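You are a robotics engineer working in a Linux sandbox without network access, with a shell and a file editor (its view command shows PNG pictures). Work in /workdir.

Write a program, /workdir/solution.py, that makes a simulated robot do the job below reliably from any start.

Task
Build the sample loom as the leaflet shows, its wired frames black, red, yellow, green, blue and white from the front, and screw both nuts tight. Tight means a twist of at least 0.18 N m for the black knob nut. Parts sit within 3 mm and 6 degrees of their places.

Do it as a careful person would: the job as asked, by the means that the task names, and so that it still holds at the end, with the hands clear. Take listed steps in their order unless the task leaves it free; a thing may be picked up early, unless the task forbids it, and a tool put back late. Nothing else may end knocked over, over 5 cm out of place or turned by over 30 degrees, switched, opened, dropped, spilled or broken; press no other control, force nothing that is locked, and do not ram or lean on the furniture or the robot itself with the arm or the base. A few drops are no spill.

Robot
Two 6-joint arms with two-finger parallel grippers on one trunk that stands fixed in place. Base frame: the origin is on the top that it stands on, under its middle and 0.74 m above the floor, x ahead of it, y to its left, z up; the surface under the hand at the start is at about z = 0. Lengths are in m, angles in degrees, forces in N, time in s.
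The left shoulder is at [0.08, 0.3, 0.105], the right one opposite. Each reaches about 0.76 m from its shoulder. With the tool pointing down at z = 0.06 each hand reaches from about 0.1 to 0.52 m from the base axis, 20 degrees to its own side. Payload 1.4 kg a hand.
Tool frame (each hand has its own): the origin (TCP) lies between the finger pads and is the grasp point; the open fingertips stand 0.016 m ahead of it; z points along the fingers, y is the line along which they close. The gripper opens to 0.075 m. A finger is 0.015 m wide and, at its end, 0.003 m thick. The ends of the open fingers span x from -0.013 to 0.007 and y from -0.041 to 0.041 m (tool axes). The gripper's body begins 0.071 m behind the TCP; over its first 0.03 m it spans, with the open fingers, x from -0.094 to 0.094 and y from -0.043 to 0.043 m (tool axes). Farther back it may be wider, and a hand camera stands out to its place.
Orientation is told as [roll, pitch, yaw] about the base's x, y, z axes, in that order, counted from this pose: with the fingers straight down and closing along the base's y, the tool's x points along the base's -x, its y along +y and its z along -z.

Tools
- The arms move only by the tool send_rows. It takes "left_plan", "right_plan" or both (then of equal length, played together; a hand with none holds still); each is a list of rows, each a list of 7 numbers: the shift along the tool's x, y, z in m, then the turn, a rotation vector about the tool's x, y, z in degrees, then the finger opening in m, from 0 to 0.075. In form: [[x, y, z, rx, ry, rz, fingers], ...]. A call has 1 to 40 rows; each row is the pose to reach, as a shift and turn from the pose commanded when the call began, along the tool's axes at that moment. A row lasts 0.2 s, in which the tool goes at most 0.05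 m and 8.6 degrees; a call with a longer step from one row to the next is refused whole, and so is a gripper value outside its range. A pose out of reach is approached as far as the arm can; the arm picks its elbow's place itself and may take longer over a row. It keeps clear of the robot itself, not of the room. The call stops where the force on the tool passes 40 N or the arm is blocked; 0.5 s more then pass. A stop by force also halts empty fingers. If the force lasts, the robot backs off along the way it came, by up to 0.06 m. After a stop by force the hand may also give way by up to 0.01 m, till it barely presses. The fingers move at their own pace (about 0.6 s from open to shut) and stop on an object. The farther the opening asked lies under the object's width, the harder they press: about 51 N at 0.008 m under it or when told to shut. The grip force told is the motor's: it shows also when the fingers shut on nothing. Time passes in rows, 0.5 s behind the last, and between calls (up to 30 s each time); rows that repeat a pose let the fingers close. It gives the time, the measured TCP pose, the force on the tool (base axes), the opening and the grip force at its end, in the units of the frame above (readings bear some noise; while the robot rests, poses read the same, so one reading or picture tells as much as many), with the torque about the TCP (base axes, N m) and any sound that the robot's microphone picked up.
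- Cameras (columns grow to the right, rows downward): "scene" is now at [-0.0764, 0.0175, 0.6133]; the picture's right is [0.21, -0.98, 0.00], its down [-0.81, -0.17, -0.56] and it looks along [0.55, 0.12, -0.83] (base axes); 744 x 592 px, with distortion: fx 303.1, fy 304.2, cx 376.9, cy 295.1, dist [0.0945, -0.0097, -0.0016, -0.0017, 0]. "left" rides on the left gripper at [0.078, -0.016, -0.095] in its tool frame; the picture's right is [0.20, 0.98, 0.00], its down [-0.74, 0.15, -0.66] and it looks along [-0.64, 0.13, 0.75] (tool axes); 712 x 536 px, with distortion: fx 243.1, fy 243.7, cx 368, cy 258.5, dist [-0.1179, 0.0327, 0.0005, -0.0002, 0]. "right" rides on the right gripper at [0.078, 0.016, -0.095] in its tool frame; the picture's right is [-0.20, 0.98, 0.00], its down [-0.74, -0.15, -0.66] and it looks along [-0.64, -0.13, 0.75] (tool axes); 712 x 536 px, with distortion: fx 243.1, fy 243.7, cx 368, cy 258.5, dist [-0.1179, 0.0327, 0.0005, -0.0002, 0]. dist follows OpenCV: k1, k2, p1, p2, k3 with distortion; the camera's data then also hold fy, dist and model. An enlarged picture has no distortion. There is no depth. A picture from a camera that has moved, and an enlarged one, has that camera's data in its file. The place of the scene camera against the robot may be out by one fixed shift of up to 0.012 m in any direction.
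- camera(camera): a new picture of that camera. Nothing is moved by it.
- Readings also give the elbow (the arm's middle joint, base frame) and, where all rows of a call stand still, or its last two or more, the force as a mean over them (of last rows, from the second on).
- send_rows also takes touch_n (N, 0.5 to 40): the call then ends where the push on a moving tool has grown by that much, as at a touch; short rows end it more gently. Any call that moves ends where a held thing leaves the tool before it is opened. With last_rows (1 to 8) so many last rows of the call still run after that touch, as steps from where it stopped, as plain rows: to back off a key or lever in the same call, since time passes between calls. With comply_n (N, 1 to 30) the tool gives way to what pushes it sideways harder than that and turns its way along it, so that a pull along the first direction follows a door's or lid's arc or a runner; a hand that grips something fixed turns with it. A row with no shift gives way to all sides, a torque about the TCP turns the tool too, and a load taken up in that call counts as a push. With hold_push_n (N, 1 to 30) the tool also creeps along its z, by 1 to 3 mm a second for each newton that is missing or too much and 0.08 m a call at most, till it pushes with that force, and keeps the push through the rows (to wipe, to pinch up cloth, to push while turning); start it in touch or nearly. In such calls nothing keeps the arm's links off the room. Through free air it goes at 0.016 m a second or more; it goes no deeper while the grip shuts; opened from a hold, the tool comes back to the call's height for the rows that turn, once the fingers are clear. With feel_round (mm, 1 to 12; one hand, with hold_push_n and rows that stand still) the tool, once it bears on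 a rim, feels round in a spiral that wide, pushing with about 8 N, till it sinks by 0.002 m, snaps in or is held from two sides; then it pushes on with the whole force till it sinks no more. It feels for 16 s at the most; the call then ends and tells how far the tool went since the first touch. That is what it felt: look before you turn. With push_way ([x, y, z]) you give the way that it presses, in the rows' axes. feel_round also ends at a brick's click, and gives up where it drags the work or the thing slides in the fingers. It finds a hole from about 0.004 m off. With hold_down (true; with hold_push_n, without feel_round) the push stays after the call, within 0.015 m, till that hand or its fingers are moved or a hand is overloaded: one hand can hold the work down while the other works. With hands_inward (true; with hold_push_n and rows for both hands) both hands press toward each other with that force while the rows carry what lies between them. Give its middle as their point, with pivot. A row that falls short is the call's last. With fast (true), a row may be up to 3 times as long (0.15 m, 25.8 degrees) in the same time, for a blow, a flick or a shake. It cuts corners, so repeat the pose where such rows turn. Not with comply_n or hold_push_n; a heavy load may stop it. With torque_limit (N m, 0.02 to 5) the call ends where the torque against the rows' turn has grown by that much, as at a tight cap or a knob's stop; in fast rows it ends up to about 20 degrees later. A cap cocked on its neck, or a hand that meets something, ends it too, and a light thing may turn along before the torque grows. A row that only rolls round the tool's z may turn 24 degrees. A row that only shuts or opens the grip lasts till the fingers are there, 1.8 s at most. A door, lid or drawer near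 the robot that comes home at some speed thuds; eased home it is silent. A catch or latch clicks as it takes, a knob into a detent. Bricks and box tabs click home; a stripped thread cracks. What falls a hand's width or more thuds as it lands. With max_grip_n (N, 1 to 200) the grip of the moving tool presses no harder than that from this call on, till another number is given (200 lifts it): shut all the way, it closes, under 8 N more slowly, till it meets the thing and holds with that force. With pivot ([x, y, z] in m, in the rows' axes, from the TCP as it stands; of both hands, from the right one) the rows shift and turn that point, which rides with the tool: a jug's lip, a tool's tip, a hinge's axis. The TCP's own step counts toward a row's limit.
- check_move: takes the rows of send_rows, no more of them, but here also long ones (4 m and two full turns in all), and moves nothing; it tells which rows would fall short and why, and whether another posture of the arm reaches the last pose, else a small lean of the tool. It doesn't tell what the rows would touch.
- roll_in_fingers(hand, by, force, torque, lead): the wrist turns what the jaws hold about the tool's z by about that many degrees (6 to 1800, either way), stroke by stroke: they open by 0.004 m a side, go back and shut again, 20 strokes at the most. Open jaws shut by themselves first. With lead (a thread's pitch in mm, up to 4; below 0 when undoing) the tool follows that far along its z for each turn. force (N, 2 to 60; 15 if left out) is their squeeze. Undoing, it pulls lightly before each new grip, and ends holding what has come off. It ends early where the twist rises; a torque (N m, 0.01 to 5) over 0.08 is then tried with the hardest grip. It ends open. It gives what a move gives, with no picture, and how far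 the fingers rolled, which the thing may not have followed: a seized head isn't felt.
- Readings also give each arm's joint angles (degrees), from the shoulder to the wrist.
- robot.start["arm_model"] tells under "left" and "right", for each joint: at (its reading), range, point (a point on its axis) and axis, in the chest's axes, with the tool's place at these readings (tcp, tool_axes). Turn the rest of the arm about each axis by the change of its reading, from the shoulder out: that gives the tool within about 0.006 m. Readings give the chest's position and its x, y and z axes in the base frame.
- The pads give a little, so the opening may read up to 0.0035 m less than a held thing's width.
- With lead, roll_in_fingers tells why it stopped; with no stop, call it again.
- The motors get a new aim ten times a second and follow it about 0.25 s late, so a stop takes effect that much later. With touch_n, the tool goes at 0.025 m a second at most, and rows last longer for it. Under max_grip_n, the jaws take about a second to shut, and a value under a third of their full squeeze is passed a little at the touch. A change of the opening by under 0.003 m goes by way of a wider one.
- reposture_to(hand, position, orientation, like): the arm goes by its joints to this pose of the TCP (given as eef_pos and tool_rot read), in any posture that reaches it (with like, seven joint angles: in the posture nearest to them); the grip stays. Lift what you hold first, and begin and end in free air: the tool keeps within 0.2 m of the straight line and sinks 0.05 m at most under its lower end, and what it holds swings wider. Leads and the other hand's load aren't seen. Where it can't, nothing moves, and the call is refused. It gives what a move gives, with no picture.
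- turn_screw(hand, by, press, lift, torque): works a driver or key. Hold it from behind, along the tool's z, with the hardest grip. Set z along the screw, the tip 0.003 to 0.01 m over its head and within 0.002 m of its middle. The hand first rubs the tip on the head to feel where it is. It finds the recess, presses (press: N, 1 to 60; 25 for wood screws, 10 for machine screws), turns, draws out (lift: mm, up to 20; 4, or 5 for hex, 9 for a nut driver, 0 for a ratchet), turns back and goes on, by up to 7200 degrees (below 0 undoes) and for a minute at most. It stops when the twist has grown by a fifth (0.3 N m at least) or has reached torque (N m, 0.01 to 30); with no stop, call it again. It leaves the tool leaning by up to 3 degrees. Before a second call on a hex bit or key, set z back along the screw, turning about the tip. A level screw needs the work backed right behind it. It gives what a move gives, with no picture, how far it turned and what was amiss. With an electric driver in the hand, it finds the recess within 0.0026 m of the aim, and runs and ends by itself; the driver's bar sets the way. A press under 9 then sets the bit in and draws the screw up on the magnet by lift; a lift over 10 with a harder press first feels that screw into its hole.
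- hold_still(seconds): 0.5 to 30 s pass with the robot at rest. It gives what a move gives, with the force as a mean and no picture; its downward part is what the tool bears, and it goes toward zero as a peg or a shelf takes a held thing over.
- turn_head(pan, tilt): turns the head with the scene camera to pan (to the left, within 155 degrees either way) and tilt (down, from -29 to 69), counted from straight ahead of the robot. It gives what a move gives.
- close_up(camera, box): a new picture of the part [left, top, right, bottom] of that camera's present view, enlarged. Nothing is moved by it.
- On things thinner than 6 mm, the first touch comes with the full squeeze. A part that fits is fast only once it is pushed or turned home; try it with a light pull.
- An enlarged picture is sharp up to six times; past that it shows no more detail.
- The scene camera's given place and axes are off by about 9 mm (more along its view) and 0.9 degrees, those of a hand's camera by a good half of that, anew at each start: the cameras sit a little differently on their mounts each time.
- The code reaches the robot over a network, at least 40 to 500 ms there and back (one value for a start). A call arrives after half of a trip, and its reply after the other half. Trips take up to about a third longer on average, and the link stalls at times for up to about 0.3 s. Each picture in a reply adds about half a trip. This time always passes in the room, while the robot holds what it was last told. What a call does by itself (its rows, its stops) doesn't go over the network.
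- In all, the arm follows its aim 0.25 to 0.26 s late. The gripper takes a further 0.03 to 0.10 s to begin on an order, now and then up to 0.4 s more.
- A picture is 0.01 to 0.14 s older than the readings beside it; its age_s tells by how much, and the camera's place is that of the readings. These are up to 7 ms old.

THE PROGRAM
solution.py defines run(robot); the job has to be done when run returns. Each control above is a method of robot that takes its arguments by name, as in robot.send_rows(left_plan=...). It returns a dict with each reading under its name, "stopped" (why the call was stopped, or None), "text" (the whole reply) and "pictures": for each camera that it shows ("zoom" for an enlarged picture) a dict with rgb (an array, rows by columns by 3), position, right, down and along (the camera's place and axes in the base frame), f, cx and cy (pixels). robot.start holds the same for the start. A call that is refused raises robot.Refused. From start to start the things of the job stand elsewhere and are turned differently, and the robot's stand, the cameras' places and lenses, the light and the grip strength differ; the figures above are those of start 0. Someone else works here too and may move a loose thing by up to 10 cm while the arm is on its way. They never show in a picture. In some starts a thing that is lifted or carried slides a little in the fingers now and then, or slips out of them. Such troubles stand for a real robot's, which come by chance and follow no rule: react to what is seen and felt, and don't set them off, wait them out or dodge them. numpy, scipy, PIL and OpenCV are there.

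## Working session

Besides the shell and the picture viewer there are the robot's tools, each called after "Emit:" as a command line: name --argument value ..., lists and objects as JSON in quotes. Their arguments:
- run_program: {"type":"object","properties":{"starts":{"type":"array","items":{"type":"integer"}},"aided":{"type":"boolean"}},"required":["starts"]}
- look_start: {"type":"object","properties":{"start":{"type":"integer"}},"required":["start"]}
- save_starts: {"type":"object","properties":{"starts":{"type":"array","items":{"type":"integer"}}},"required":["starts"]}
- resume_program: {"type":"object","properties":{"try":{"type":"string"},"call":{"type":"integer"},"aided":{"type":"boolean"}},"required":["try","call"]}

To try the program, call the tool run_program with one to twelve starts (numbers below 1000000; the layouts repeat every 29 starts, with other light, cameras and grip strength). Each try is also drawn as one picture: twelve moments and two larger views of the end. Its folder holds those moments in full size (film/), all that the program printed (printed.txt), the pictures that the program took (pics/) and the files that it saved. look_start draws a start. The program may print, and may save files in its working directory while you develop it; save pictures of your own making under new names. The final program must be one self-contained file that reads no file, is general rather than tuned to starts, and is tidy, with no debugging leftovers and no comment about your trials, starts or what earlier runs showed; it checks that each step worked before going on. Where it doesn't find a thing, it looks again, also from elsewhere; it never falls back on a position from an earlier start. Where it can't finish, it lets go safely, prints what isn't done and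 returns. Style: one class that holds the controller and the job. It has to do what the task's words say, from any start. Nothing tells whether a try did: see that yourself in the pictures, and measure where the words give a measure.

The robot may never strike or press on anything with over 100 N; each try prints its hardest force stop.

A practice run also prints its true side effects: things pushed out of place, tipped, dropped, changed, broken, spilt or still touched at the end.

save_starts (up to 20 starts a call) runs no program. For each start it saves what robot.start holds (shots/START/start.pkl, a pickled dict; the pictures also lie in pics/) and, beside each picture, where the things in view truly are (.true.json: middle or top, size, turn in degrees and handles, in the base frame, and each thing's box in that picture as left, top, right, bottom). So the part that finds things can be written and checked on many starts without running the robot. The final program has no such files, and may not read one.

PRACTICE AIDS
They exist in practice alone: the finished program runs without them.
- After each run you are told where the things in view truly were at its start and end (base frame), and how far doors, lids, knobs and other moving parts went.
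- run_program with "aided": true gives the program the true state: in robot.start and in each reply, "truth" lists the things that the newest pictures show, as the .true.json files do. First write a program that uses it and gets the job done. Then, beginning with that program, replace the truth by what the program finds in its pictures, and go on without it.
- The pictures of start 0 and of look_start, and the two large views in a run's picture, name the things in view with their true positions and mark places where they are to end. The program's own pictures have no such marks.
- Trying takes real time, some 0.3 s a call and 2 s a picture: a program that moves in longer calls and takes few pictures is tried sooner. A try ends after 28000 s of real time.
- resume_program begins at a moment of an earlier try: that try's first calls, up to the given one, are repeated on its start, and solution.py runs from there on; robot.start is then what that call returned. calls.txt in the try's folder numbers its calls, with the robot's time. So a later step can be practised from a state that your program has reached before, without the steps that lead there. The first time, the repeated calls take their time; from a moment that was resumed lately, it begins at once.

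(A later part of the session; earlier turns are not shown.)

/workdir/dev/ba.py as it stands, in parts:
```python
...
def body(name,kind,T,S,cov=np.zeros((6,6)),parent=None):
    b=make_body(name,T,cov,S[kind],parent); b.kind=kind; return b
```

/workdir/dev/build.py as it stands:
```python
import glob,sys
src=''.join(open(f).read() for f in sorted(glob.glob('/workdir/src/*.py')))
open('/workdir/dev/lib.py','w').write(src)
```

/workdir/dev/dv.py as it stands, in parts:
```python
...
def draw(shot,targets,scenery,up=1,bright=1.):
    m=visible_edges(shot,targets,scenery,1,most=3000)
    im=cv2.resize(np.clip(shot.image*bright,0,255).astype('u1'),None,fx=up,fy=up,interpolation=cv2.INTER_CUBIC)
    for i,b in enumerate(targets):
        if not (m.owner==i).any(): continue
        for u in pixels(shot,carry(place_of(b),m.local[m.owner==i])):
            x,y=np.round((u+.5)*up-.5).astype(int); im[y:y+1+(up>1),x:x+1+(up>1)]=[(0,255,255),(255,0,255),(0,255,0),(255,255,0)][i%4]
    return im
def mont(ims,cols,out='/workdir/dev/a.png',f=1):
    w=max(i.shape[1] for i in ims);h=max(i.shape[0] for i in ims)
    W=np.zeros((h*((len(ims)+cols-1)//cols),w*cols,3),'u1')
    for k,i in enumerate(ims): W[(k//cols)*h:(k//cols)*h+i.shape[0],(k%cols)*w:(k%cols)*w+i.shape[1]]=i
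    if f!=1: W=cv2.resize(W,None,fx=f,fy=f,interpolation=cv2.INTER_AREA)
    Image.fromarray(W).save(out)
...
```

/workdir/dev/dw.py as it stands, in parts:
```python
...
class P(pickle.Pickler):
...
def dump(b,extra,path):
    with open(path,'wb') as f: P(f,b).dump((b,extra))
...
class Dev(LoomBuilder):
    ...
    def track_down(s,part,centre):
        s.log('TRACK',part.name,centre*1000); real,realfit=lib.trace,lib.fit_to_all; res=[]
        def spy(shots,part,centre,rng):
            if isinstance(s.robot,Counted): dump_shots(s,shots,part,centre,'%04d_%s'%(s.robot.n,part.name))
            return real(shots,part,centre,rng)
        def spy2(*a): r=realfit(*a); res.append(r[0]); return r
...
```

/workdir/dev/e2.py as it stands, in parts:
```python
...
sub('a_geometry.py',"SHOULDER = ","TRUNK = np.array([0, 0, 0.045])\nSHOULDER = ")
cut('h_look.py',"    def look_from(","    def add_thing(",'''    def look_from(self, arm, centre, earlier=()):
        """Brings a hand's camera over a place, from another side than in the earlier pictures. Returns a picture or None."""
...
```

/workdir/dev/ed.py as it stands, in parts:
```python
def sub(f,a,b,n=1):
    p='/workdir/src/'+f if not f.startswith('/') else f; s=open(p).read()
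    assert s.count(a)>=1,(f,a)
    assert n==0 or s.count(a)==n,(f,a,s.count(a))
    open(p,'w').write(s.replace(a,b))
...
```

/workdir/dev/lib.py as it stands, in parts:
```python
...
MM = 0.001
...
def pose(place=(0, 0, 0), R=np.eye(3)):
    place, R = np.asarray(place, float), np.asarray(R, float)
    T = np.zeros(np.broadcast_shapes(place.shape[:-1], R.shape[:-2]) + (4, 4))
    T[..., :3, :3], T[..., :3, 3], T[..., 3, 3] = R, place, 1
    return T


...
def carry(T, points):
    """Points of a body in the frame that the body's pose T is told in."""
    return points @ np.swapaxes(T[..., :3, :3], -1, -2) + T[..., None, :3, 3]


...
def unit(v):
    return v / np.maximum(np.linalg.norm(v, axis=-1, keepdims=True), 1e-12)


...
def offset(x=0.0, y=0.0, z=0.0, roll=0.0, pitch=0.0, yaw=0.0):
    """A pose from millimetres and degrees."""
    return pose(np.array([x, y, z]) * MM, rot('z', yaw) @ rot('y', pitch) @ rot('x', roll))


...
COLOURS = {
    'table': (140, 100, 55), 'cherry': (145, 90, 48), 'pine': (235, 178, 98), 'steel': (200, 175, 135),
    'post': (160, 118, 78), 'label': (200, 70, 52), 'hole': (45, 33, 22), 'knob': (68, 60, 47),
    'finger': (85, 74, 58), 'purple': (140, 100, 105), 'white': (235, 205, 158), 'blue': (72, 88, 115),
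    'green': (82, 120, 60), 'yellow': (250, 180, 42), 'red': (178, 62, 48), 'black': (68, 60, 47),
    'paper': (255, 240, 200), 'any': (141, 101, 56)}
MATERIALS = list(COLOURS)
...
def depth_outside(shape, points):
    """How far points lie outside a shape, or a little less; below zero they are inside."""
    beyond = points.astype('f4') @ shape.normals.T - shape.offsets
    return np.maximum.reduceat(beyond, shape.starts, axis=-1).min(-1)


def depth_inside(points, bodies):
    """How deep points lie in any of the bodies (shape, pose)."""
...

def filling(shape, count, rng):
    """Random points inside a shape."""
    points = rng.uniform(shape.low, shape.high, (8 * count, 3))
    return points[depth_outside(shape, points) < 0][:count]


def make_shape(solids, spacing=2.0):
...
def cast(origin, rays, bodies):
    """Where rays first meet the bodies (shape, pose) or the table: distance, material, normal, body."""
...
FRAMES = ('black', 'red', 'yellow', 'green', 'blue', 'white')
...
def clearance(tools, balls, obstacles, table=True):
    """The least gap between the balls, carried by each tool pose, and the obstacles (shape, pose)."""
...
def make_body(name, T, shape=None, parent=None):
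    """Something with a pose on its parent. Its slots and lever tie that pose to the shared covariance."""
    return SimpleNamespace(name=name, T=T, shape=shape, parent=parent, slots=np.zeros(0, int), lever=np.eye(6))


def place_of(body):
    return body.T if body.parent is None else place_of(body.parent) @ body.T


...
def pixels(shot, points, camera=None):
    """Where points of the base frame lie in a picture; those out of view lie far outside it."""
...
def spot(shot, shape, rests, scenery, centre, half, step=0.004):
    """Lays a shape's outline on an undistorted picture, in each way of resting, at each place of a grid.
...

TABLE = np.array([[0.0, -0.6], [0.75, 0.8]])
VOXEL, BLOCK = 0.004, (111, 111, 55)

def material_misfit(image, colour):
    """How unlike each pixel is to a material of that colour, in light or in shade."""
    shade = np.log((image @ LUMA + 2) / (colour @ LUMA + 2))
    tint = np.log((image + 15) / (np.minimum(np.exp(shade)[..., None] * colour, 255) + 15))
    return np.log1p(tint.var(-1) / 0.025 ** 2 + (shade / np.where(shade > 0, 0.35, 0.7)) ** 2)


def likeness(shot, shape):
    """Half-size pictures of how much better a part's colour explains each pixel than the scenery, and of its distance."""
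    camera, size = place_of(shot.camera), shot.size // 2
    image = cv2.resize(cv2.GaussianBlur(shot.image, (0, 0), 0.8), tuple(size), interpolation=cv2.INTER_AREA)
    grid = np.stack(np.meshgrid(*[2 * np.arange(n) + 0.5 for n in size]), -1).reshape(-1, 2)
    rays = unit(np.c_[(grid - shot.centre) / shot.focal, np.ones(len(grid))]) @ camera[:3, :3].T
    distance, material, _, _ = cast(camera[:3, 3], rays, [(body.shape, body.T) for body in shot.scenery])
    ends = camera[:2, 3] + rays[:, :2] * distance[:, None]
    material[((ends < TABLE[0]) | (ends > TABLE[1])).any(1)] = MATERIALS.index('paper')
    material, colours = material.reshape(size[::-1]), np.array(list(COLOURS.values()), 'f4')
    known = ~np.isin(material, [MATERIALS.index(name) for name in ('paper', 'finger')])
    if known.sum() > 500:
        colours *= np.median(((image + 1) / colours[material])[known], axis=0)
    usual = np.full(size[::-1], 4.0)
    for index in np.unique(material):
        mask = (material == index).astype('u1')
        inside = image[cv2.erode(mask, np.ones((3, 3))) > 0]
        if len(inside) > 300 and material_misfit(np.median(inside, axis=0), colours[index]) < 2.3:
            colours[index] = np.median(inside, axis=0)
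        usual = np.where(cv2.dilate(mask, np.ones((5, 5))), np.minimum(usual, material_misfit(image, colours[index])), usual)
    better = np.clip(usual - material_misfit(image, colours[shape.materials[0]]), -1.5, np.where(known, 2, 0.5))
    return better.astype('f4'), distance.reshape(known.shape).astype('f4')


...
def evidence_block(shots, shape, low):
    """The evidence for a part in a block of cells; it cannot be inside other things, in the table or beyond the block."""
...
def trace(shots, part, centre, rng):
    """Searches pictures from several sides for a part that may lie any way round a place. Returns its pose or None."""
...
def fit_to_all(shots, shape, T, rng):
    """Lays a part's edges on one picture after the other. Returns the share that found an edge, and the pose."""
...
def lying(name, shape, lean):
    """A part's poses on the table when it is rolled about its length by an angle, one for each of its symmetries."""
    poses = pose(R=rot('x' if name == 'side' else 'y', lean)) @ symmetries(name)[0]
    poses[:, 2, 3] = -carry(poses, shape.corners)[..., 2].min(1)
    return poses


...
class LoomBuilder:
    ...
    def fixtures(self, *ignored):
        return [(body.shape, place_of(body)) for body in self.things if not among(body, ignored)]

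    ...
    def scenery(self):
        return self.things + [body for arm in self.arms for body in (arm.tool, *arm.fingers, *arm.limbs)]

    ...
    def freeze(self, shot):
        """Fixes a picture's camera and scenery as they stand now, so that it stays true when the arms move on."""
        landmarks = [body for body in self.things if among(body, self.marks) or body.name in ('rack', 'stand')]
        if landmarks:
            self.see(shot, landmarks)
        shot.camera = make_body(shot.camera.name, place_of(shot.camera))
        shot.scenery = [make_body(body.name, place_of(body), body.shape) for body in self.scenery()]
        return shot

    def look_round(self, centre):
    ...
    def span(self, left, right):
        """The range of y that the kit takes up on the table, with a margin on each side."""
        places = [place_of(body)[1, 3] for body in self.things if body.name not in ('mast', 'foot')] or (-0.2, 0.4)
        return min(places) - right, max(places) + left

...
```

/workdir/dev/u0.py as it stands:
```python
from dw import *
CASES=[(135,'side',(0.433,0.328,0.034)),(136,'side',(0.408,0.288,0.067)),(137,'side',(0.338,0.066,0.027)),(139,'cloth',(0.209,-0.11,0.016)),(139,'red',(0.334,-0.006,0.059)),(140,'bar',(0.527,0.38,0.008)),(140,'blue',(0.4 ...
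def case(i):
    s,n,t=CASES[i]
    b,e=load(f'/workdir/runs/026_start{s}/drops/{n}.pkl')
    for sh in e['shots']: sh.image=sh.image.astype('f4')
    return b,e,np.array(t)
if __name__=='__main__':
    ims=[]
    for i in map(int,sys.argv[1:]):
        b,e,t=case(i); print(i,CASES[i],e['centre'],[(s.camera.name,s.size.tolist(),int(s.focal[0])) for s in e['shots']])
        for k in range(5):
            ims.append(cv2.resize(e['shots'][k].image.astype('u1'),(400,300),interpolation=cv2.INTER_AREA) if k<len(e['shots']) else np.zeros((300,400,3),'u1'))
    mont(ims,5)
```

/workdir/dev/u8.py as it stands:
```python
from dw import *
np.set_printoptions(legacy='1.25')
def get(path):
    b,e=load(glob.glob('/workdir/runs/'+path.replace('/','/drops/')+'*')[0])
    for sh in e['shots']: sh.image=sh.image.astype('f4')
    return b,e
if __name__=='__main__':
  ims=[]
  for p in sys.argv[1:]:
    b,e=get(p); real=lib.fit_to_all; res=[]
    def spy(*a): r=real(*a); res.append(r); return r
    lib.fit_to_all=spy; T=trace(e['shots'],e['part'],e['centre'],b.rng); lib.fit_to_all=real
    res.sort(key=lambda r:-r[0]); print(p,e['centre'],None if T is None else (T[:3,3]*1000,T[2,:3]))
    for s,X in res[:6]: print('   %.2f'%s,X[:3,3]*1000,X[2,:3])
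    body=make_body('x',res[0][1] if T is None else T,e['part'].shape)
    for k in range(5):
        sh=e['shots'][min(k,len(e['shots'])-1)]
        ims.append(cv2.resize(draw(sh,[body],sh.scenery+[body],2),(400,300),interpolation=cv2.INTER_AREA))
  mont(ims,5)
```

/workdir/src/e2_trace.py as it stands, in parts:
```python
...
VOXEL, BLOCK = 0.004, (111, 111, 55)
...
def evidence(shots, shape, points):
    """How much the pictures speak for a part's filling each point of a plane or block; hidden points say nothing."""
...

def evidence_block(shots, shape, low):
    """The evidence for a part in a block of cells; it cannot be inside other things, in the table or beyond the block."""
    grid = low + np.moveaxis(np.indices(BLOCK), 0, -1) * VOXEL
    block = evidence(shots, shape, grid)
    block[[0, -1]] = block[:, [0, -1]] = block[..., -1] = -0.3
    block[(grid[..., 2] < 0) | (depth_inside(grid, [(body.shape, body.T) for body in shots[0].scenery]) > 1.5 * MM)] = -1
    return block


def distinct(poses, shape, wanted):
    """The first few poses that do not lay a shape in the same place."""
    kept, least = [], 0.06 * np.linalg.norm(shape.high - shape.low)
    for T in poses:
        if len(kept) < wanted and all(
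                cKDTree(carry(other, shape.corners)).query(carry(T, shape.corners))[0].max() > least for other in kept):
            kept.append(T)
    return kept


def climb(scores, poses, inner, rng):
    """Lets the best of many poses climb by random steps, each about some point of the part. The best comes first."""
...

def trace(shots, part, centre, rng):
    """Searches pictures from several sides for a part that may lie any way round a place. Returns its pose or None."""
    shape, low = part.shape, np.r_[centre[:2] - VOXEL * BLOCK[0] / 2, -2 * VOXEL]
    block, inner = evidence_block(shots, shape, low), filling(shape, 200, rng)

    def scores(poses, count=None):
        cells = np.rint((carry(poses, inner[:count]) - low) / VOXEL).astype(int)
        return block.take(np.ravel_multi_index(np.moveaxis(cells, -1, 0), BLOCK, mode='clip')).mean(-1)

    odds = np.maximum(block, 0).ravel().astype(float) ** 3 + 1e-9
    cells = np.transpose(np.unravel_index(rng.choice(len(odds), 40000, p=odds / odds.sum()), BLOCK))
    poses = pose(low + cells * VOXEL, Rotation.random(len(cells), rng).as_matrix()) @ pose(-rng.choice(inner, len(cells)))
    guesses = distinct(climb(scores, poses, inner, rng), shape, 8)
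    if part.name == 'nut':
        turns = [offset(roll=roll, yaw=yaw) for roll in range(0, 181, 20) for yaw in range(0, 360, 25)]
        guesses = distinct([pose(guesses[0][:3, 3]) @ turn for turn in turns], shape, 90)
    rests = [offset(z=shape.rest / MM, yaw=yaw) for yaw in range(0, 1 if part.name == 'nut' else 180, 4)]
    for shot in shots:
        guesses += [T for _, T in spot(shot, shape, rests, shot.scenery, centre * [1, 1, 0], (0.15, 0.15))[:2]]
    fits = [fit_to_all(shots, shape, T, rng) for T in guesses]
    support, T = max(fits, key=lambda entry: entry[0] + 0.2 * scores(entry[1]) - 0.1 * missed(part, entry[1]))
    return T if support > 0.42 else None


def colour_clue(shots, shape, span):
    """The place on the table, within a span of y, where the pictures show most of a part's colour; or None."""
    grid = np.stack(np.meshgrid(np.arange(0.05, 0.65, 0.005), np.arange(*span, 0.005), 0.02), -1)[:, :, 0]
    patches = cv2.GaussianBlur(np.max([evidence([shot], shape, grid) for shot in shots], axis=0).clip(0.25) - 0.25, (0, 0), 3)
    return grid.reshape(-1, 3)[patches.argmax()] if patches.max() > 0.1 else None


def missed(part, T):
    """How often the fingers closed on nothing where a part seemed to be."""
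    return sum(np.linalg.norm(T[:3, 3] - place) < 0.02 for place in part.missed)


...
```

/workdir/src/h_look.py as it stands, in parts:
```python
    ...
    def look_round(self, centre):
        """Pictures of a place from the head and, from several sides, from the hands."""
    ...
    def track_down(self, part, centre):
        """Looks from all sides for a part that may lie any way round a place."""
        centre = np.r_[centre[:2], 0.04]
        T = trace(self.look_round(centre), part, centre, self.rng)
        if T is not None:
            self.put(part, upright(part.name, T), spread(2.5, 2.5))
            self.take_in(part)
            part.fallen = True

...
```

View /workdir/dev/a.png

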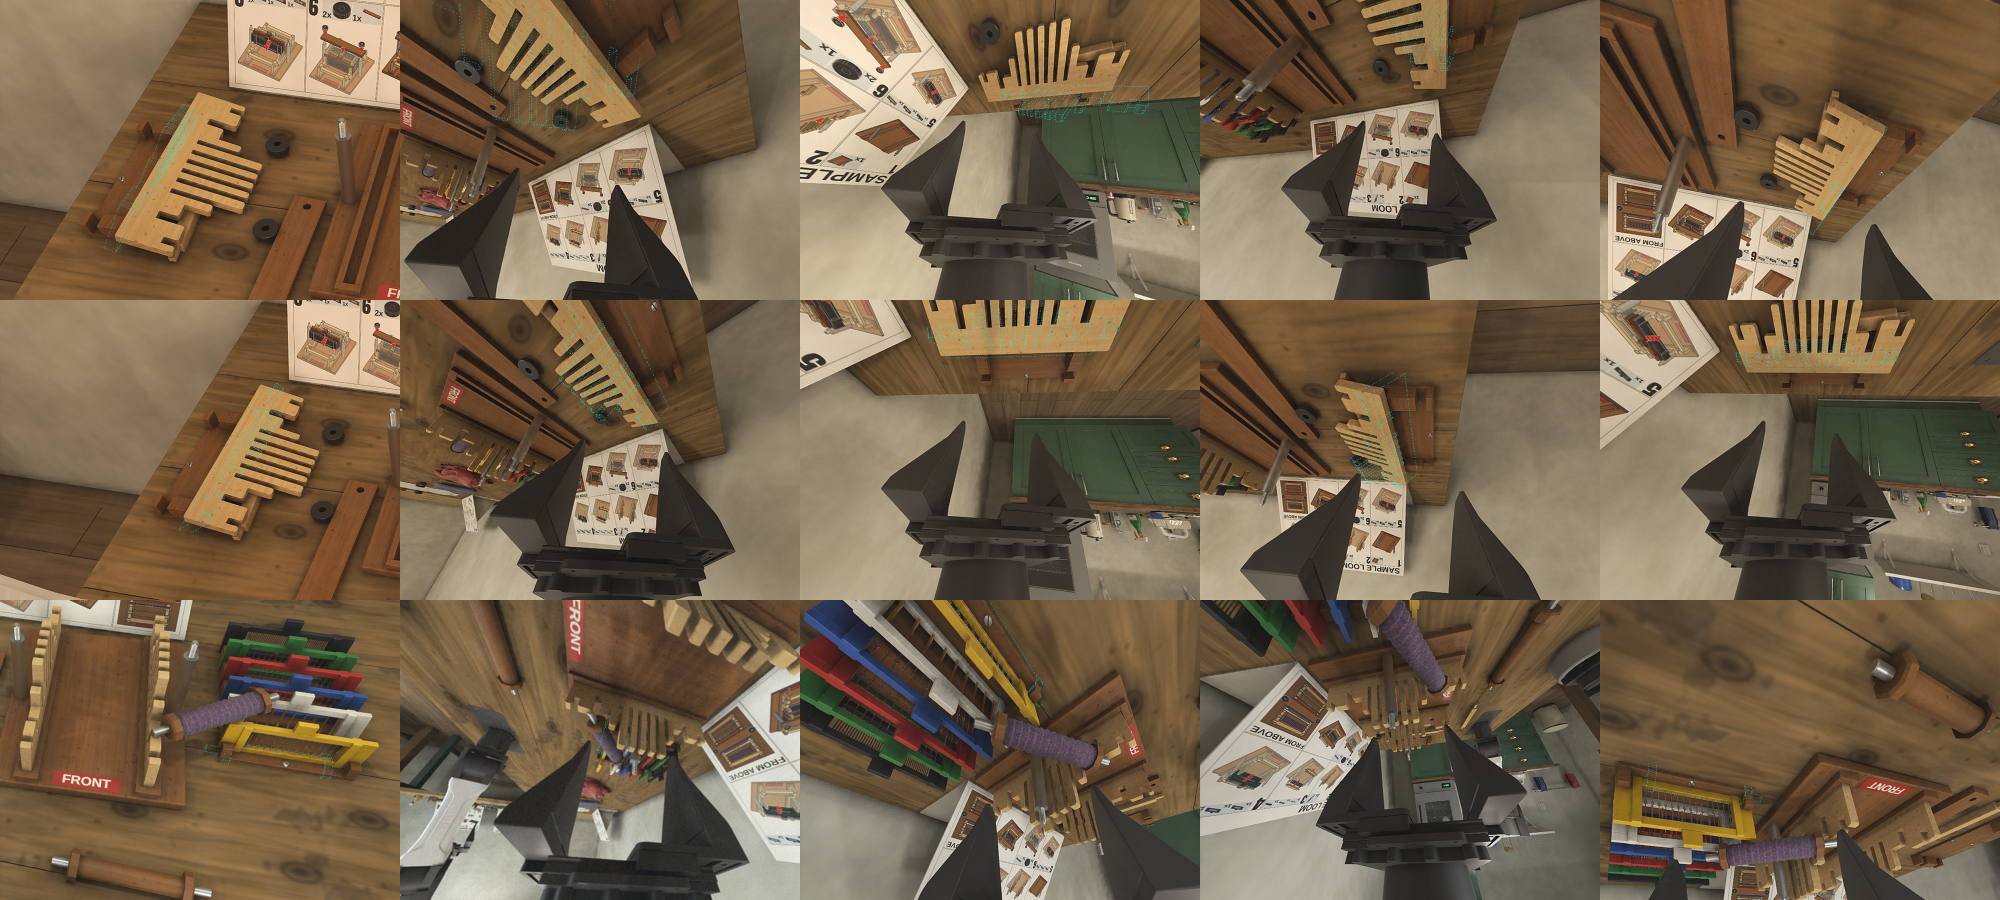

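```bash
cd /workdir/dev; cat > u10.py <<'E'
from u8 import *
ims=[]
for p in sys.argv[1:]:
    b,e=get(p); row=[]
    for k in range(5):
        sh=e['shots'][min(k,len(e['shots'])-1)]; l,d=likeness(sh,e['part'].shape)
        im=np.stack([np.clip(l,0,2)*127,np.clip(l,0,2)*127,np.clip(-l,0,2)*70],-1).astype('u1')
        row.append(cv2.resize(im,(320,240),interpolation=cv2.INTER_AREA))
    ims+=row
mont(ims,5)
E
python3 u10.py 028_start20/0144 028_start20/0162 028_start18/0132 028_start23/0299
```

```text
(no output)
```

View /workdir/dev/a.png

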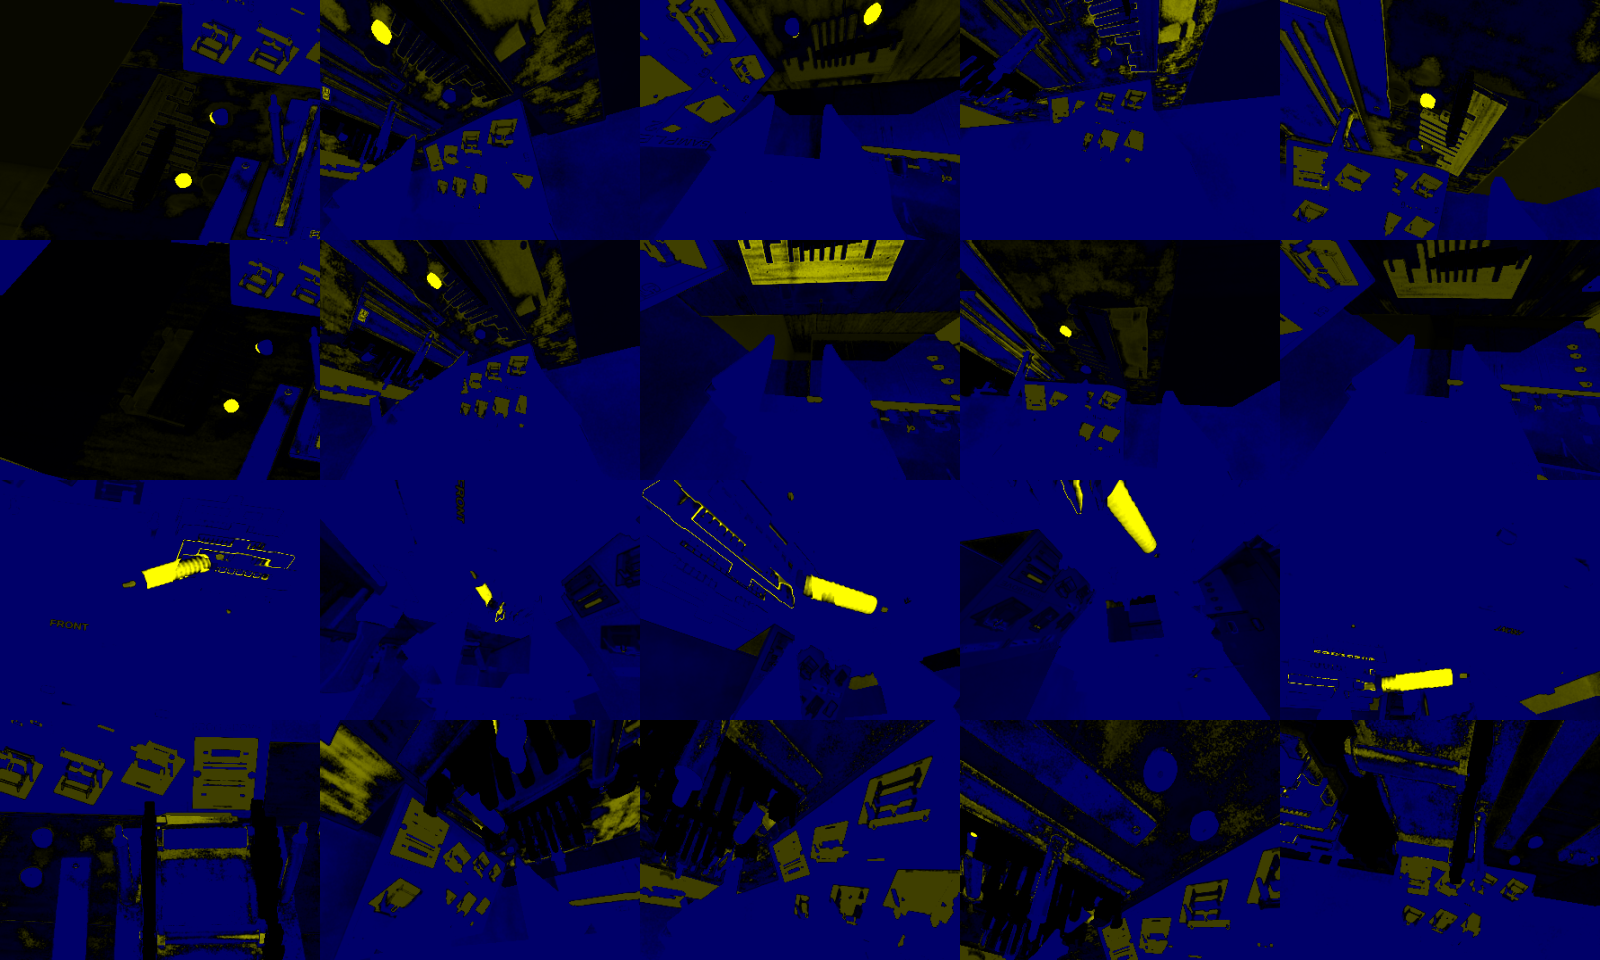

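```bash
cd /workdir/dev; cat > u11.py <<'E'
from u8 import *
np.set_printoptions(precision=2,suppress=True)
def truth(run,later):
    b,e=get(later); return trace(e['shots'],e['part'],e['centre'],b.rng)
for p,later in (('028_start20/0144','028_start20/0198'),('028_start18/0132','028_start18/0168')):
    T=truth(None,later); print(p,T[:3,3]*1000,T[:3,:3].round(2).tolist()); pickle.dump(T,open('/tmp/T_%s.pkl'%p.replace('/','_'),'wb'))
    b,e=get(p); shape=e['part'].shape; colours=np.array(list(COLOURS.values()),'f4')
    for sh in e['shots']:
        camera=place_of(sh.camera); size=sh.size//2
        image=cv2.resize(sh.image,tuple(size),interpolation=cv2.INTER_AREA).reshape(-1,3)
        grid=np.stack(np.meshgrid(*[2*np.arange(n)+0.5 for n in size]),-1).reshape(-1,2)
        rays=unit(np.c_[(grid-sh.centre)/sh.focal,np.ones(len(grid))])@camera[:3,:3].T
        d,m,_,met=cast(camera[:3,3],rays,[(shape,T)]+[(x.shape,x.T) for x in sh.scenery])
        ends=camera[:2,3]+rays[:,:2]*d[:,None]; on=(ends[:,0]>0.1)&(ends[:,0]<0.55)&(np.abs(ends[:,1])<0.42)
        out=[('PART',np.median(image[met==0],0)/colours[shape.materials[0]])]
        for k in np.unique(m):
            s=(m==k)&(met!=0)&on
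            if s.sum()>300: out.append((MATERIALS[k],np.median(image[s],0)/colours[k]))
        print('  ',sh.camera.name,*['%s %s'%o for o in out])
    print('   fit at truth',fit_to_all(e['shots'],shape,T,b.rng)[0])
    low=np.r_[e['centre'][:2]-VOXEL*BLOCK[0]/2,-2*VOXEL]; block=evidence_block(e['shots'],shape,low); inner=filling(shape,200,b.rng)
    sc=lambda P:block.take(np.ravel_multi_index(np.moveaxis(np.rint((carry(P,inner)-low)/VOXEL).astype(int),-1,0),BLOCK,mode='clip')).mean(-1)
    print('   colour at truth',sc(T))
    real=lib.fit_to_all
    def spy(shots,shape,G,rng): r=real(shots,shape,G,rng); print('     guess',G[:3,3]*1000,G[:3,1],'%.2f'%sc(G),'-> %.2f'%r[0]); return r
    lib.fit_to_all=spy; trace(e['shots'],e['part'],e['centre'],b.rng); lib.fit_to_all=real
E
python3 u11.py 2>&1 | cut -c1-260 | awk '/guess/{n++; if(n>5) next} !/guess/{n=0} {print}'
```

```text
028_start20/0144 [381.39 369.97  37.61] [[1.0, -0.01, -0.05], [-0.05, -0.27, -0.96], [-0.01, 0.96, -0.27]]
   scene PART [0.83 0.82 0.85] table [0.79 0.77 0.81] cherry [0.82 0.82 0.85] pine [0.48 0.45 0.47] post [0.57 0.54 0.55] label [0.82 0.87 0.89] knob [1.44 1.16 0.89]
   left PART [0.76 0.79 0.86] table [0.63 0.65 0.74] cherry [0.68 0.75 0.87] pine [0.37 0.36 0.4 ] post [0.56 0.61 0.68] knob [1.52 1.28 1.  ] finger [0.57 0.59 0.64]
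   left PART [0.74 0.75 0.83] table [0.81 0.85 0.95] pine [0.43 0.43 0.49] knob [1.55 1.31 1.04] finger [0.83 0.89 0.99]
   left PART [0.69 0.71 0.78] table [0.61 0.63 0.71] cherry [0.64 0.68 0.77] pine [0.34 0.32 0.35] post [0.49 0.5  0.52] finger [0.69 0.73 0.82] red [0.47 0.6  0.64]
   left PART [0.78 0.8  0.88] table [0.76 0.79 0.88] cherry [0.78 0.84 0.95] post [0.61 0.67 0.77] knob [1.52 1.29 1.04] finger [0.7  0.72 0.78]
   fit at truth 0.851438083132103
   colour at truth 0.07070886026744072
     guess [352.61 330.26  91.07] [-0.01 -0.84 -0.55] 0.14 -> 0.18
     guess [341.36 325.37  94.82] [-0.08 -0.85 -0.53] 0.15 -> 0.17
     guess [347.14 325.1   98.04] [-0.01 -0.86 -0.5 ] 0.13 -> 0.19
     guess [332.11 317.9   87.65] [-0.16 -0.76 -0.62] 0.12 -> 0.20
     guess [341.19 328.14 105.28] [ 0.01 -0.91 -0.41] 0.12 -> 0.18
028_start18/0132 [351.08 -93.29  82.72] [[-0.74, -0.54, 0.4], [-0.46, 0.84, 0.29], [-0.49, 0.03, -0.87]]
   scene PART [0.75 0.86 0.88] table [0.85 0.94 1.11] cherry [0.73 0.83 0.98] pine [0.63 0.67 0.81] steel [0.71 0.79 0.95] post [0.55 0.61 0.67] label [0.86 1.   1.11] white [0.65 0.67 0.74] blue [0.62 0.64 0.73] green [0.56 0.61 0.72] yellow [0.62 0.66 0.86] 
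   left PART [0.56 0.65 0.59] table [0.87 0.99 1.22] cherry [0.64 0.74 0.95] pine [0.46 0.5  0.63] label [0.84 1.24 1.51] finger [0.6  0.68 0.83]
   right PART [0.63 0.72 0.75] table [0.8  0.88 1.05] cherry [0.5  0.58 0.76] pine [0.45 0.46 0.54] post [0.47 0.54 0.66] finger [0.66 0.72 0.86] white [0.51 0.55 0.64] blue [0.56 0.6  0.74] green [0.5  0.57 0.66] yellow [0.5  0.55 0.93] red [0.53 0.58 0.68] b
   right PART [0.6  0.66 0.67] table [0.74 0.82 0.98] cherry [0.5  0.56 0.7 ] pine [0.45 0.46 0.55] post [0.44 0.49 0.58] finger [0.66 0.75 0.9 ] blue [0.57 0.51 0.56] green [0.43 0.45 0.54] red [0.41 0.49 0.57] black [0.47 0.53 0.65]
   right PART [0.67 0.76 0.79] table [0.78 0.86 1.03] cherry [0.61 0.7  0.85] pine [0.48 0.49 0.59] steel [0.47 0.47 0.53] post [0.55 0.67 0.89] label [0.77 0.84 0.91] finger [0.64 0.71 0.84] white [0.54 0.58 0.66] blue [0.58 0.62 0.66] green [0.53 0.61 0.71] 
   fit at truth 0.6317201097261641
   colour at truth 0.7848730454119769
     guess [362.28 -88.65  57.95] [ 0.66 -0.34 -0.67] 0.86 -> 0.26
     guess [359.86 -83.34  55.22] [ 0.63 -0.25 -0.74] 0.83 -> 0.24
     guess [375.03 -94.96  52.07] [-0.59  0.14  0.79] 0.76 -> 0.24
     guess [370.01 -93.03  52.96] [-0.62  0.17  0.76] 0.76 -> 0.24
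     guess [364.15 -90.78  61.65] [ 0.61 -0.26 -0.75] 0.83 -> 0.26
```

```bash
cd /workdir/dev; cat ed.py; cat > /tmp/e.py <<'E'
import sys; sys.path.insert(0,'/workdir/dev')
from ed import *
sub('b_solids','''def filling(shape, count, rng):
    """Random points inside a shape."""
    points = rng.uniform(shape.low, shape.high, (8 * count, 3))
    return points[depth_outside(shape, points) < 0][:count]
''','''def filling(shape, count, rng):
    """Random points inside those solids of a shape that are of its main material."""
    points = rng.uniform(shape.low, shape.high, (8 * count, 3))
    depths = np.maximum.reduceat(points @ shape.normals.T - shape.offsets, shape.starts, axis=1)
    return points[depths[:, shape.materials == shape.materials[0]].min(1) < 0][:count]
''')
sub('e2_trace','''TABLE = np.array([[0.0, -0.6], [0.75, 0.8]])
VOXEL''','''VOXEL''')
sub('e2_trace','''    distance, material, _, _ = cast(camera[:3, 3], rays, [(body.shape, body.T) for body in shot.scenery])
    ends = camera[:2, 3] + rays[:, :2] * distance[:, None]
    material[((ends < TABLE[0]) | (ends > TABLE[1])).any(1)] = MATERIALS.index('paper')
    material, colours = material.reshape(size[::-1]), np.array(list(COLOURS.values()), 'f4')
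    known = ~np.isin(material, [MATERIALS.index(name) for name in ('paper', 'finger')])
    if known.sum() > 500:
        colours *= np.median(((image + 1) / colours[material])[known], axis=0)
    usual = np.full(size[::-1], 4.0)
    for index in np.unique(material):
        mask = (material == index).astype('u1')
        inside = image[cv2.erode(mask, np.ones((3, 3))) > 0]
''','''    distance, material, normal, _ = cast(camera[:3, 3], rays, [(body.shape, body.T) for body in shot.scenery])
    ends = camera[:2, 3] + rays[:, :2] * distance[:, None]
    material[((ends < shot.table[0]) | (ends > shot.table[1])).any(1)] = MATERIALS.index('paper')
    material, colours = material.reshape(size[::-1]), np.array(list(COLOURS.values()), 'f4')
    known = ~np.isin(material, [MATERIALS.index(name) for name in ('paper', 'finger')])
    lit = (image + 1) / (0.65 + 0.35 * normal[:, 2].clip(0).reshape(*known.shape, 1))
    if known.sum() > 500:
        colours *= np.median((lit / colours[material])[known], axis=0)
    usual = np.minimum(material_misfit(image, colours[MATERIALS.index('table')]) + 1, 4)
    for index in np.unique(material):
        mask = (material == index).astype('u1')
        inside = lit[cv2.erode(mask, np.ones((3, 3))) > 0]
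''')
sub('h_look','''        shot.scenery = [make_body(body.name, place_of(body), body.shape) for body in self.scenery()]
''','''        shot.scenery = [make_body(body.name, place_of(body), body.shape) for body in self.scenery()]
        shot.table = np.c_[(0, 0.7), self.span(0.1, 0.4)]
''')
E
python3 /tmp/e.py; python3 build.py
cat > u12.py <<'E'
"""regression of the finder on all dumps; prints misses"""
from u8 import *
import u0
from multiprocessing import Pool
def allcases():
    c=[('026_start%d/%s'%(s,n),t) for s,n,t in u0.CASES]
    return c+[(p,t) for p,t in MORE]
MORE=[('028_start20/0144',(0.381,0.37,0.0376)),('028_start20/0162',(0.381,0.37,0.0376)),('028_start20/0198',(0.381,0.37,0.0376)),('028_start18/0132',(0.351,-0.093,0.083)),('028_start18/0168',(0.351,-0.093,0.083)),
 ('028_start23/0299',(0.508,0.009,0.045)),('028_start18/1175',(0.447,0.296,0.008))]+[(p,None) for p in ('028_start18/0244','028_start18/0313','028_start18/0457','028_start18/0509','028_start18/0694','028_start18/0804','028_start18/0998','028_start18/1082','028_start20/0050','028_start23/0098','028_start23/0225')]
def prep(p):
    b,e=get(p)
    for x in b.things+b.lost: x.missed=getattr(x,'missed',[])
    for sh in e['shots']: sh.table=np.c_[(0,0.7),b.span(0.1,0.4)]
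    e['part'].missed=[]
    return b,e
def one(a):
    p,t=a; b,e=prep(p); t0=time.process_time(); real=lib.fit_to_all; res=[]
    def spy(*a): r=real(*a); res.append(r[0]); return r
    lib.fit_to_all=spy; T=trace(e['shots'],e['part'],e['centre'],b.rng); lib.fit_to_all=real
    sh=e['part'].shape
    err=None if T is None or t is None else min(np.linalg.norm(x-t) for x in carry(T,np.array([(sh.low+sh.high)/2,(0,0,0)])))*1000
    return '%-20s %-6s %s %s %s t%.0f'%(p,e['part'].name,'MISS' if T is None else '%s up %s'%((T[:3,3]*1000).round(),T[2,:3].round(2)),'' if err is None else 'err %.0f'%err,np.sort(res)[::-1][:3].round(2),time.process_time()-t0)
if __name__=='__main__':
    cv2.setNumThreads(1); c=allcases()
    if sys.argv[1:]: c=[x for x in c if any(a in x[0] for a in sys.argv[1:])]
    with Pool(2) as P:
        for r in P.imap(one,c): print(r,flush=True)
E
OMP_NUM_THREADS=1 OPENBLAS_NUM_THREADS=1 python3 u12.py
```

```text
def sub(f,a,b,n=1):
    p='/workdir/src/'+f if not f.startswith('/') else f; s=open(p).read()
    assert s.count(a)>=1,(f,a)
    assert n==0 or s.count(a)==n,(f,a,s.count(a))
    open(p,'w').write(s.replace(a,b))
def cut(f,a,b,new):
    """replace from the start of a up to (not including) b"""
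    p='/workdir/src/'+f; s=open(p).read()
    assert s.count(a)==1,(f,a,s.count(a)); i=s.index(a); j=len(s) if b is None else s.index(b,i+1)
    open(p,'w').write(s[:i]+new+s[j:])
026_start135/side    side   [472. 279.  33.] up [-0.02  1.    0.  ] err 7 [0.84 0.84 0.84] t38
026_start136/side    side   [413. 278.   8.] up [0.08 0.   1.  ] err 14 [0.69 0.69 0.69] t43
026_start137/side    side   [346. 119.  22.] up [0.  1.  0.1] err 6 [0.86 0.86 0.86] t35
026_start139/cloth   cloth  [ 214. -112.   16.] up [0.71 0.   0.7 ] err 5 [0.58 0.58 0.57] t12
026_start139/red     red    [360.  28.  51.] up [0.89 0.41 0.19] err 4 [0.65 0.6  0.26] t16
026_start140/bar     bar    [524. 382.   6.] up [0.03 0.   1.  ] err 4 [0.74 0.74 0.74] t14
026_start140/blue    blue   [460. 270.  65.] up [0.47 0.74 0.48] err 4 [0.69 0.69 0.69] t20
026_start141/rail    rail   [372.  81. 135.] up [-0.01 -0.03  1.  ] err 10 [0.62 0.6  0.6 ] t19
026_start141/nut     nut    [386. -65.  21.] up [0.07 0.05 1.  ] err 9 [0.53 0.52 0.52] t41
026_start142/black   black  [ 540. -130.   30.] up [-0.73  0.32  0.6 ] err 9 [0.66 0.66 0.66] t22
026_start142/cloth   cloth  [134. -54.  16.] up [-0.7   0.01  0.71] err 3 [0.52 0.52 0.52] t16
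026_start143/yellow  yellow [298. -35.  42.] up [0.16 0.51 0.85] err 19 [0.76 0.75 0.72] t17
026_start143/bar     bar    [276.  56.  86.] up [-0.06 -0.02  1.  ] err 6 [0.72 0.72 0.72] t16
028_start20/0144     side   MISS  [0.25 0.24 0.23] t35
028_start20/0162     side   MISS  [0.25 0.23 0.22] t37
028_start20/0198     side   [381. 370.  38.] up [-0.01  0.96 -0.27] err 0 [0.86 0.26 0.24] t34
028_start18/0132     warp   MISS  [0.3  0.27 0.27] t16
028_start18/0168     warp   [351. -93.  83.] up [-0.49  0.03 -0.87] err 0 [0.64 0.64 0.64] t16
028_start23/0299     bar    [560. 157.   0.] up [-0.24  0.01  0.97] err 163 [0.56 0.45 0.42] t15
028_start18/1175     nut    [447. 296.   8.] up [-0.    0.05  1.  ] err 0 [0.57 0.57 0.57] t55
028_start18/0244     cloth  [314.  32.  74.] up [-0.16 -0.27  0.95]  [0.47 0.47 0.35] t14
028_start18/0313     bar    [490. 208.  17.] up [-0.    0.04  1.  ]  [0.75 0.75 0.75] t14
028_start18/0457     white  [443.  50. 101.] up [-0.95 -0.02 -0.31]  [0.64 0.37 0.35] t20
028_start18/0509     white  [174.  69.   7.] up [ 1.  0. -0.]  [0.74 0.66 0.66] t17
028_start18/0694     blue   [ 426. -193.    5.] up [-0.01  0.    1.  ]  [0.72 0.72 0.72] t21
028_start18/0804     green  [400.  47. 135.] up [-1.    0.01  0.01]  [0.74 0.67 0.67] t19
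028_start18/0998     black  [466. 103.  67.] up [0.59 0.01 0.81]  [0.62 0.58 0.58] t22
028_start18/1082     rail   [377. 197.   5.] up [ 0.   -0.01  1.  ]  [0.74 0.74 0.74] t15
028_start20/0050     side   [427. 260.   4.] up [-0.   -0.95  0.32]  [0.85 0.85 0.85] t36
028_start23/0098     side   [367. 359.  25.] up [-0.  0.  1.]  [0.66 0.66 0.66] t33
028_start23/0225     cloth  [ 162. -118.   16.] up [-0.  0.  1.]  [0.46 0.46 0.46] t13Traceback (most recent call last):
  File "/tmp/e.py", line 3, in <module>
    sub('b_solids','''def filling(shape, count, rng):
    ~~~^^^^^^^^^^^^^^^^^^^^^^^^^^^^^^^^^^^^^^^^^^^^^^
        """Random points inside a shape."""
        ^^^^^^^^^^^^^^^^^^^^^^^^^^^^^^^^^^^
    ...<6 lines>...
        return points[depths[:, shape.materials == shape.materials[0]].min(1) < 0][:count]
        ^^^^^^^^^^^^^^^^^^^^^^^^^^^^^^^^^^^^^^^^^^^^^^^^^^^^^^^^^^^^^^^^^^^^^^^^^^^^^^^^^^
    ''')
    ^^^^
  File "/workdir/dev/ed.py", line 2, in sub
    p='/workdir/src/'+f if not f.startswith('/') else f; s=open(p).read()
                                                           ~~~~^^^
FileNotFoundError: [Errno 2] No such file or directory: '/workdir/src/b_solids'
```

```bash
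cd /workdir/dev; sed -i "s/sub('\([a-z0-9_]*\)',/sub('\1.py',/" /tmp/e.py; cat >> /tmp/e.py <<'E'
cut('e2_trace.py','def evidence_block','def distinct','''def evidence_block(shots, shape, low, fixtures):
    """The evidence for a part in a block of cells; it cannot be inside other things, in the table or beyond the block."""
    grid = low + np.moveaxis(np.indices(BLOCK), 0, -1) * VOXEL
    block = evidence(shots, shape, grid)
    block[[0, -1]] = block[:, [0, -1]] = block[..., -1] = -0.3
    block[(grid[..., 2] < 0) | (depth_inside(grid, fixtures) > 1.5 * MM)] = -1
    return block


''')
cut('e2_trace.py','def trace(','def colour_clue','''def ways_to_rest(name, shape):
    """For each side that a part can lie on, its poses on the table at all headings."""
    if name == 'nut':
        headings = {0: [0], 180: [0], 90: range(0, 360, 15)}
    else:
        headings = {0: range(0, 180, 4), 90: range(0, 360, 4) if name in ('side', *FRAMES) else []}
    return [[offset(yaw=yaw) @ lying(name, shape, lean)[0] for yaw in yaws] for lean, yaws in headings.items() if yaws]


def could_lie(shape, T, inner, fixtures):
    """Whether a part at that pose would bear on something without being sunk in it."""
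    points = carry(T, inner)
    sunk = np.maximum(depth_inside(points, fixtures), -points[:, 2])
    return (sunk > 3 * MM).mean() < 0.15 and clearance(T[None], shape.balls, fixtures)[0] < 8 * MM


def trace(shots, part, centre, fixtures, rng):
    """Searches pictures from several sides for a part that may lie any way round a place. Returns its pose or None."""
    shape, low = part.shape, np.r_[centre[:2] - VOXEL * BLOCK[0] / 2, -2 * VOXEL]
    block, inner = evidence_block(shots, shape, low, fixtures), filling(shape, 200, rng)

    def scores(poses, count=None):
        cells = np.rint((carry(poses, inner[:count]) - low) / VOXEL).astype(int)
        return block.take(np.ravel_multi_index(np.moveaxis(cells, -1, 0), BLOCK, mode='clip')).mean(-1)

    odds = np.maximum(block, 0).ravel().astype(float) ** 3 + 1e-9
    cells = np.transpose(np.unravel_index(rng.choice(len(odds), 40000, p=odds / odds.sum()), BLOCK))
    poses = pose(low + cells * VOXEL, Rotation.random(len(cells), rng).as_matrix()) @ pose(-rng.choice(inner, len(cells)))
    guesses = distinct(climb(scores, poses, inner, rng), shape, 12)
    if part.name == 'nut':
        turns = [offset(roll=roll, yaw=yaw) for roll in range(0, 181, 20) for yaw in range(0, 360, 25)]
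        guesses = distinct([pose(guesses[0][:3, 3]) @ turn for turn in turns], shape, 90)
    for shot, rests in itertools.product(shots[::2], ways_to_rest(part.name, shape)):
        guesses += [T for _, T in spot(shot, shape, rests, shot.scenery, centre * [1, 1, 0], (0.15, 0.15))[:2]]
    fits = [fit_to_all(shots, shape, T, rng) for T in guesses]
    return max((entry for entry in fits if entry[0] > 0.42 and could_lie(shape, entry[1], inner, fixtures)),
               key=lambda entry: entry[0] + 0.2 * scores(entry[1]) - 0.1 * missed(part, entry[1]), default=(0, None))[1]


''')
sub('h_look.py','trace(self.look_round(centre), part, centre, self.rng)','trace(self.look_round(centre), part, centre, self.fixtures(), self.rng)')
sub('/workdir/dev/dw.py','def spy(shots,part,centre,rng):','def spy(shots,part,centre,fx,rng):')
sub('/workdir/dev/dw.py','return real(shots,part,centre,rng)','return real(shots,part,centre,fx,rng)')
for f in ('u8','u12'): sub('/workdir/dev/%s.py'%f,"e['centre'],b.rng)","e['centre'],b.fixtures(),b.rng)")
E
python3 /tmp/e.py && python3 build.py && OMP_NUM_THREADS=1 OPENBLAS_NUM_THREADS=1 python3 u12.py
```

```text
026_start135/side    side   [472. 279.  33.] up [-0.02  1.    0.  ] err 7 [0.84 0.84 0.84] t43
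026_start136/side    side   [413. 278.   8.] up [0.08 0.   1.  ] err 14 [0.69 0.69 0.69] t50
026_start137/side    side   [346. 119.  22.] up [0.  1.  0.1] err 6 [0.86 0.86 0.86] t33
026_start139/cloth   cloth  [ 214. -112.   16.] up [ 0.7  -0.    0.72] err 5 [0.58 0.58 0.58] t10
026_start139/red     red    [360.  28.  51.] up [0.89 0.41 0.19] err 4 [0.65 0.23 0.21] t19
026_start140/bar     bar    [525. 382.   6.] up [0.03 0.   1.  ] err 4 [0.74 0.73 0.56] t13
026_start140/blue    blue   [460. 270.  65.] up [0.47 0.74 0.48] err 4 [0.69 0.64 0.64] t20
026_start141/rail    rail   [372.  81. 135.] up [0.01 0.03 1.  ] err 10 [0.62 0.62 0.62] t19
026_start141/nut     nut    [386. -65.  26.] up [-0.02  0.03 -1.  ] err 9 [0.55 0.53 0.53] t44
026_start142/black   black  [ 540. -130.   30.] up [-0.73  0.32  0.6 ] err 9 [0.66 0.66 0.66] t27
026_start142/cloth   cloth  [134. -54.  16.] up [ 1.   -0.01  0.  ] err 3 [0.55 0.52 0.52] t9
026_start143/yellow  yellow [298. -35.  42.] up [0.16 0.51 0.85] err 19 [0.76 0.76 0.72] t19
026_start143/bar     bar    [276.  56.  86.] up [-0.06 -0.02  1.  ] err 6 [0.72 0.72 0.72] t14
028_start20/0144     side   [382. 371.  37.] up [-0.    0.96 -0.26] err 2 [0.85 0.85 0.85] t44
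028_start20/0162     side   [382. 371.  37.] up [-0.    0.96 -0.27] err 2 [0.87 0.87 0.86] t47
028_start20/0198     side   [381. 370.  38.] up [-0.01  0.96 -0.27] err 0 [0.86 0.86 0.86] t43
028_start18/0132     warp   [351. -93.  83.] up [0.96 0.03 0.26] err 1 [0.64 0.63 0.63] t14
028_start18/0168     warp   [351. -93.  83.] up [-0.96 -0.03  0.27] err 0 [0.64 0.64 0.64] t11
028_start23/0299     bar    [513.  11.  44.] up [-0.65 -0.49 -0.58] err 5 [0.66 0.65 0.65] t16
028_start18/1175     nut    [447. 296.  13.] up [-0.02  0.01 -1.  ] err 5 [0.64 0.57 0.57] t62
028_start18/0244     cloth  [314.  31.  74.] up [ 0.16 -0.27 -0.95]  [0.47 0.47 0.44] t13
028_start18/0313     bar    [490. 208.  18.] up [ 1.   -0.04 -0.  ]  [0.75 0.75 0.75] t17
028_start18/0457     white  [443.  51. 101.] up [-0.95 -0.02 -0.31]  [0.64 0.64 0.58] t27
028_start18/0509     white  [174.  69.   7.] up [ 1.  0. -0.]  [0.74 0.74 0.74] t19
028_start18/0694     blue   [ 426. -193.    5.] up [-0.01  0.    1.  ]  [0.72 0.72 0.7 ] t19
028_start18/0804     green  [400.  47. 135.] up [-1.    0.01  0.01]  [0.74 0.68 0.51] t20
028_start18/0998     black  [467. 104.  67.] up [0.59 0.01 0.81]  [0.62 0.62 0.61] t30
028_start18/1082     rail   [377. 197.   5.] up [-0.    0.01  1.  ]  [0.74 0.74 0.74] t13
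028_start20/0050     side   [427. 260.   4.] up [-0.   -0.95  0.32]  [0.85 0.85 0.85] t38
028_start23/0098     side   MISS  [0.66 0.66 0.66] t46
028_start23/0225     cloth  [ 162. -118.   17.] up [0.7  0.   0.71]  [0.46 0.46 0.46] t10
```

```bash
cd /workdir/dev; cat > u13.py <<'E'
from u12 import *
ims=[]
for p in sys.argv[1:]:
    b,e=prep(p); real=lib.fit_to_all; res=[]
    def spy(*a): r=real(*a); res.append(r); return r
    lib.fit_to_all=spy; T=trace(e['shots'],e['part'],e['centre'],b.fixtures(),b.rng); lib.fit_to_all=real
    res.sort(key=lambda r:-r[0]); print(p,[x.name for x in b.lost]); shape=e['part'].shape; inner=filling(shape,200,b.rng)
    for s,X in res[:6]: print('   %.2f'%s,X[:3,3]*1000,X[2,:3],(np.maximum(depth_inside(carry(X,inner),b.fixtures()),-carry(X,inner)[:,2])>3*MM).mean(),clearance(X[None],shape.balls,b.fixtures()))
    body=make_body('x',res[0][1] if T is None else T,shape)
    for k in range(5):
        sh=e['shots'][min(k,len(e['shots'])-1)]
        u=pixels(sh,carry(body.T,shape.corners)); c=u.mean(0); r=max(25,np.abs(u-c).max()*1.2)
        im=draw(sh,[body],sh.scenery+[body],1)
        f=im.shape[1]/sh.size[0]
        M=np.array([[200/r/f,0,200-200/r*c[0]],[0,200/r/f,200-200/r*c[1]]])
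        ims.append(cv2.warpAffine(im,M,(400,400)))
mont(ims,5)
E
python3 u13.py 026_start141/nut 028_start18/1175 028_start23/0098
```

```text
026_start141/nut ['stand', 'nut']
   0.55 [386.14 -64.8   25.94] [-0.02  0.03 -1.  ] 0.0 [-0.]
   0.53 [386.   -64.42  21.47] [0.09 0.02 1.  ] 0.0 [-0.]
   0.53 [386.56 -63.86  20.37] [-0.04  0.09  0.99] 0.01 [-0.]
   0.53 [386.2  -64.52  21.16] [0.07 0.03 1.  ] 0.005 [-0.]
   0.52 [386.85 -63.69  19.63] [0.06 0.06 1.  ] 0.025 [-0.01]
   0.51 [386.09 -64.18  21.42] [0.04 0.14 0.99] 0.0 [-0.]
028_start18/1175 ['nut']
   0.64 [447.24 295.6   12.59] [-0.02  0.01 -1.  ] 0.005 [-0.]
   0.57 [446.66 295.88   8.35] [ 0.05 -0.    1.  ] 0.0 [-0.]
   0.57 [444.78 295.55  11.11] [0.02 0.05 1.  ] 0.0 [-0.]
   0.57 [446.99 296.09   7.85] [0.04 0.03 1.  ] 0.0 [-0.]
   0.57 [446.9  295.73   8.17] [-0.02 -0.04  1.  ] 0.0 [-0.]
   0.56 [446.94 295.75   8.14] [-0.04 -0.01  1.  ] 0.0 [-0.]
028_start23/0098 ['stand', 'side']
   0.66 [366.49 358.6   24.67] [-0.  0.  1.] 0.0 [0.02]
   0.66 [366.47 358.58  24.68] [-0.  0.  1.] 0.0 [0.02]
   0.66 [366.38 358.57  24.65] [-0.  0.  1.] 0.0 [0.02]
   0.66 [366.08 358.39  24.08] [-0.  0.  1.] 0.0 [0.02]
   0.66 [366.54 358.59  24.68] [ 0. -0.  1.] 0.0 [0.02]
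   0.25 [469.18 377.58   0.  ] [0. 0. 1.] 0.0 [0.]
```

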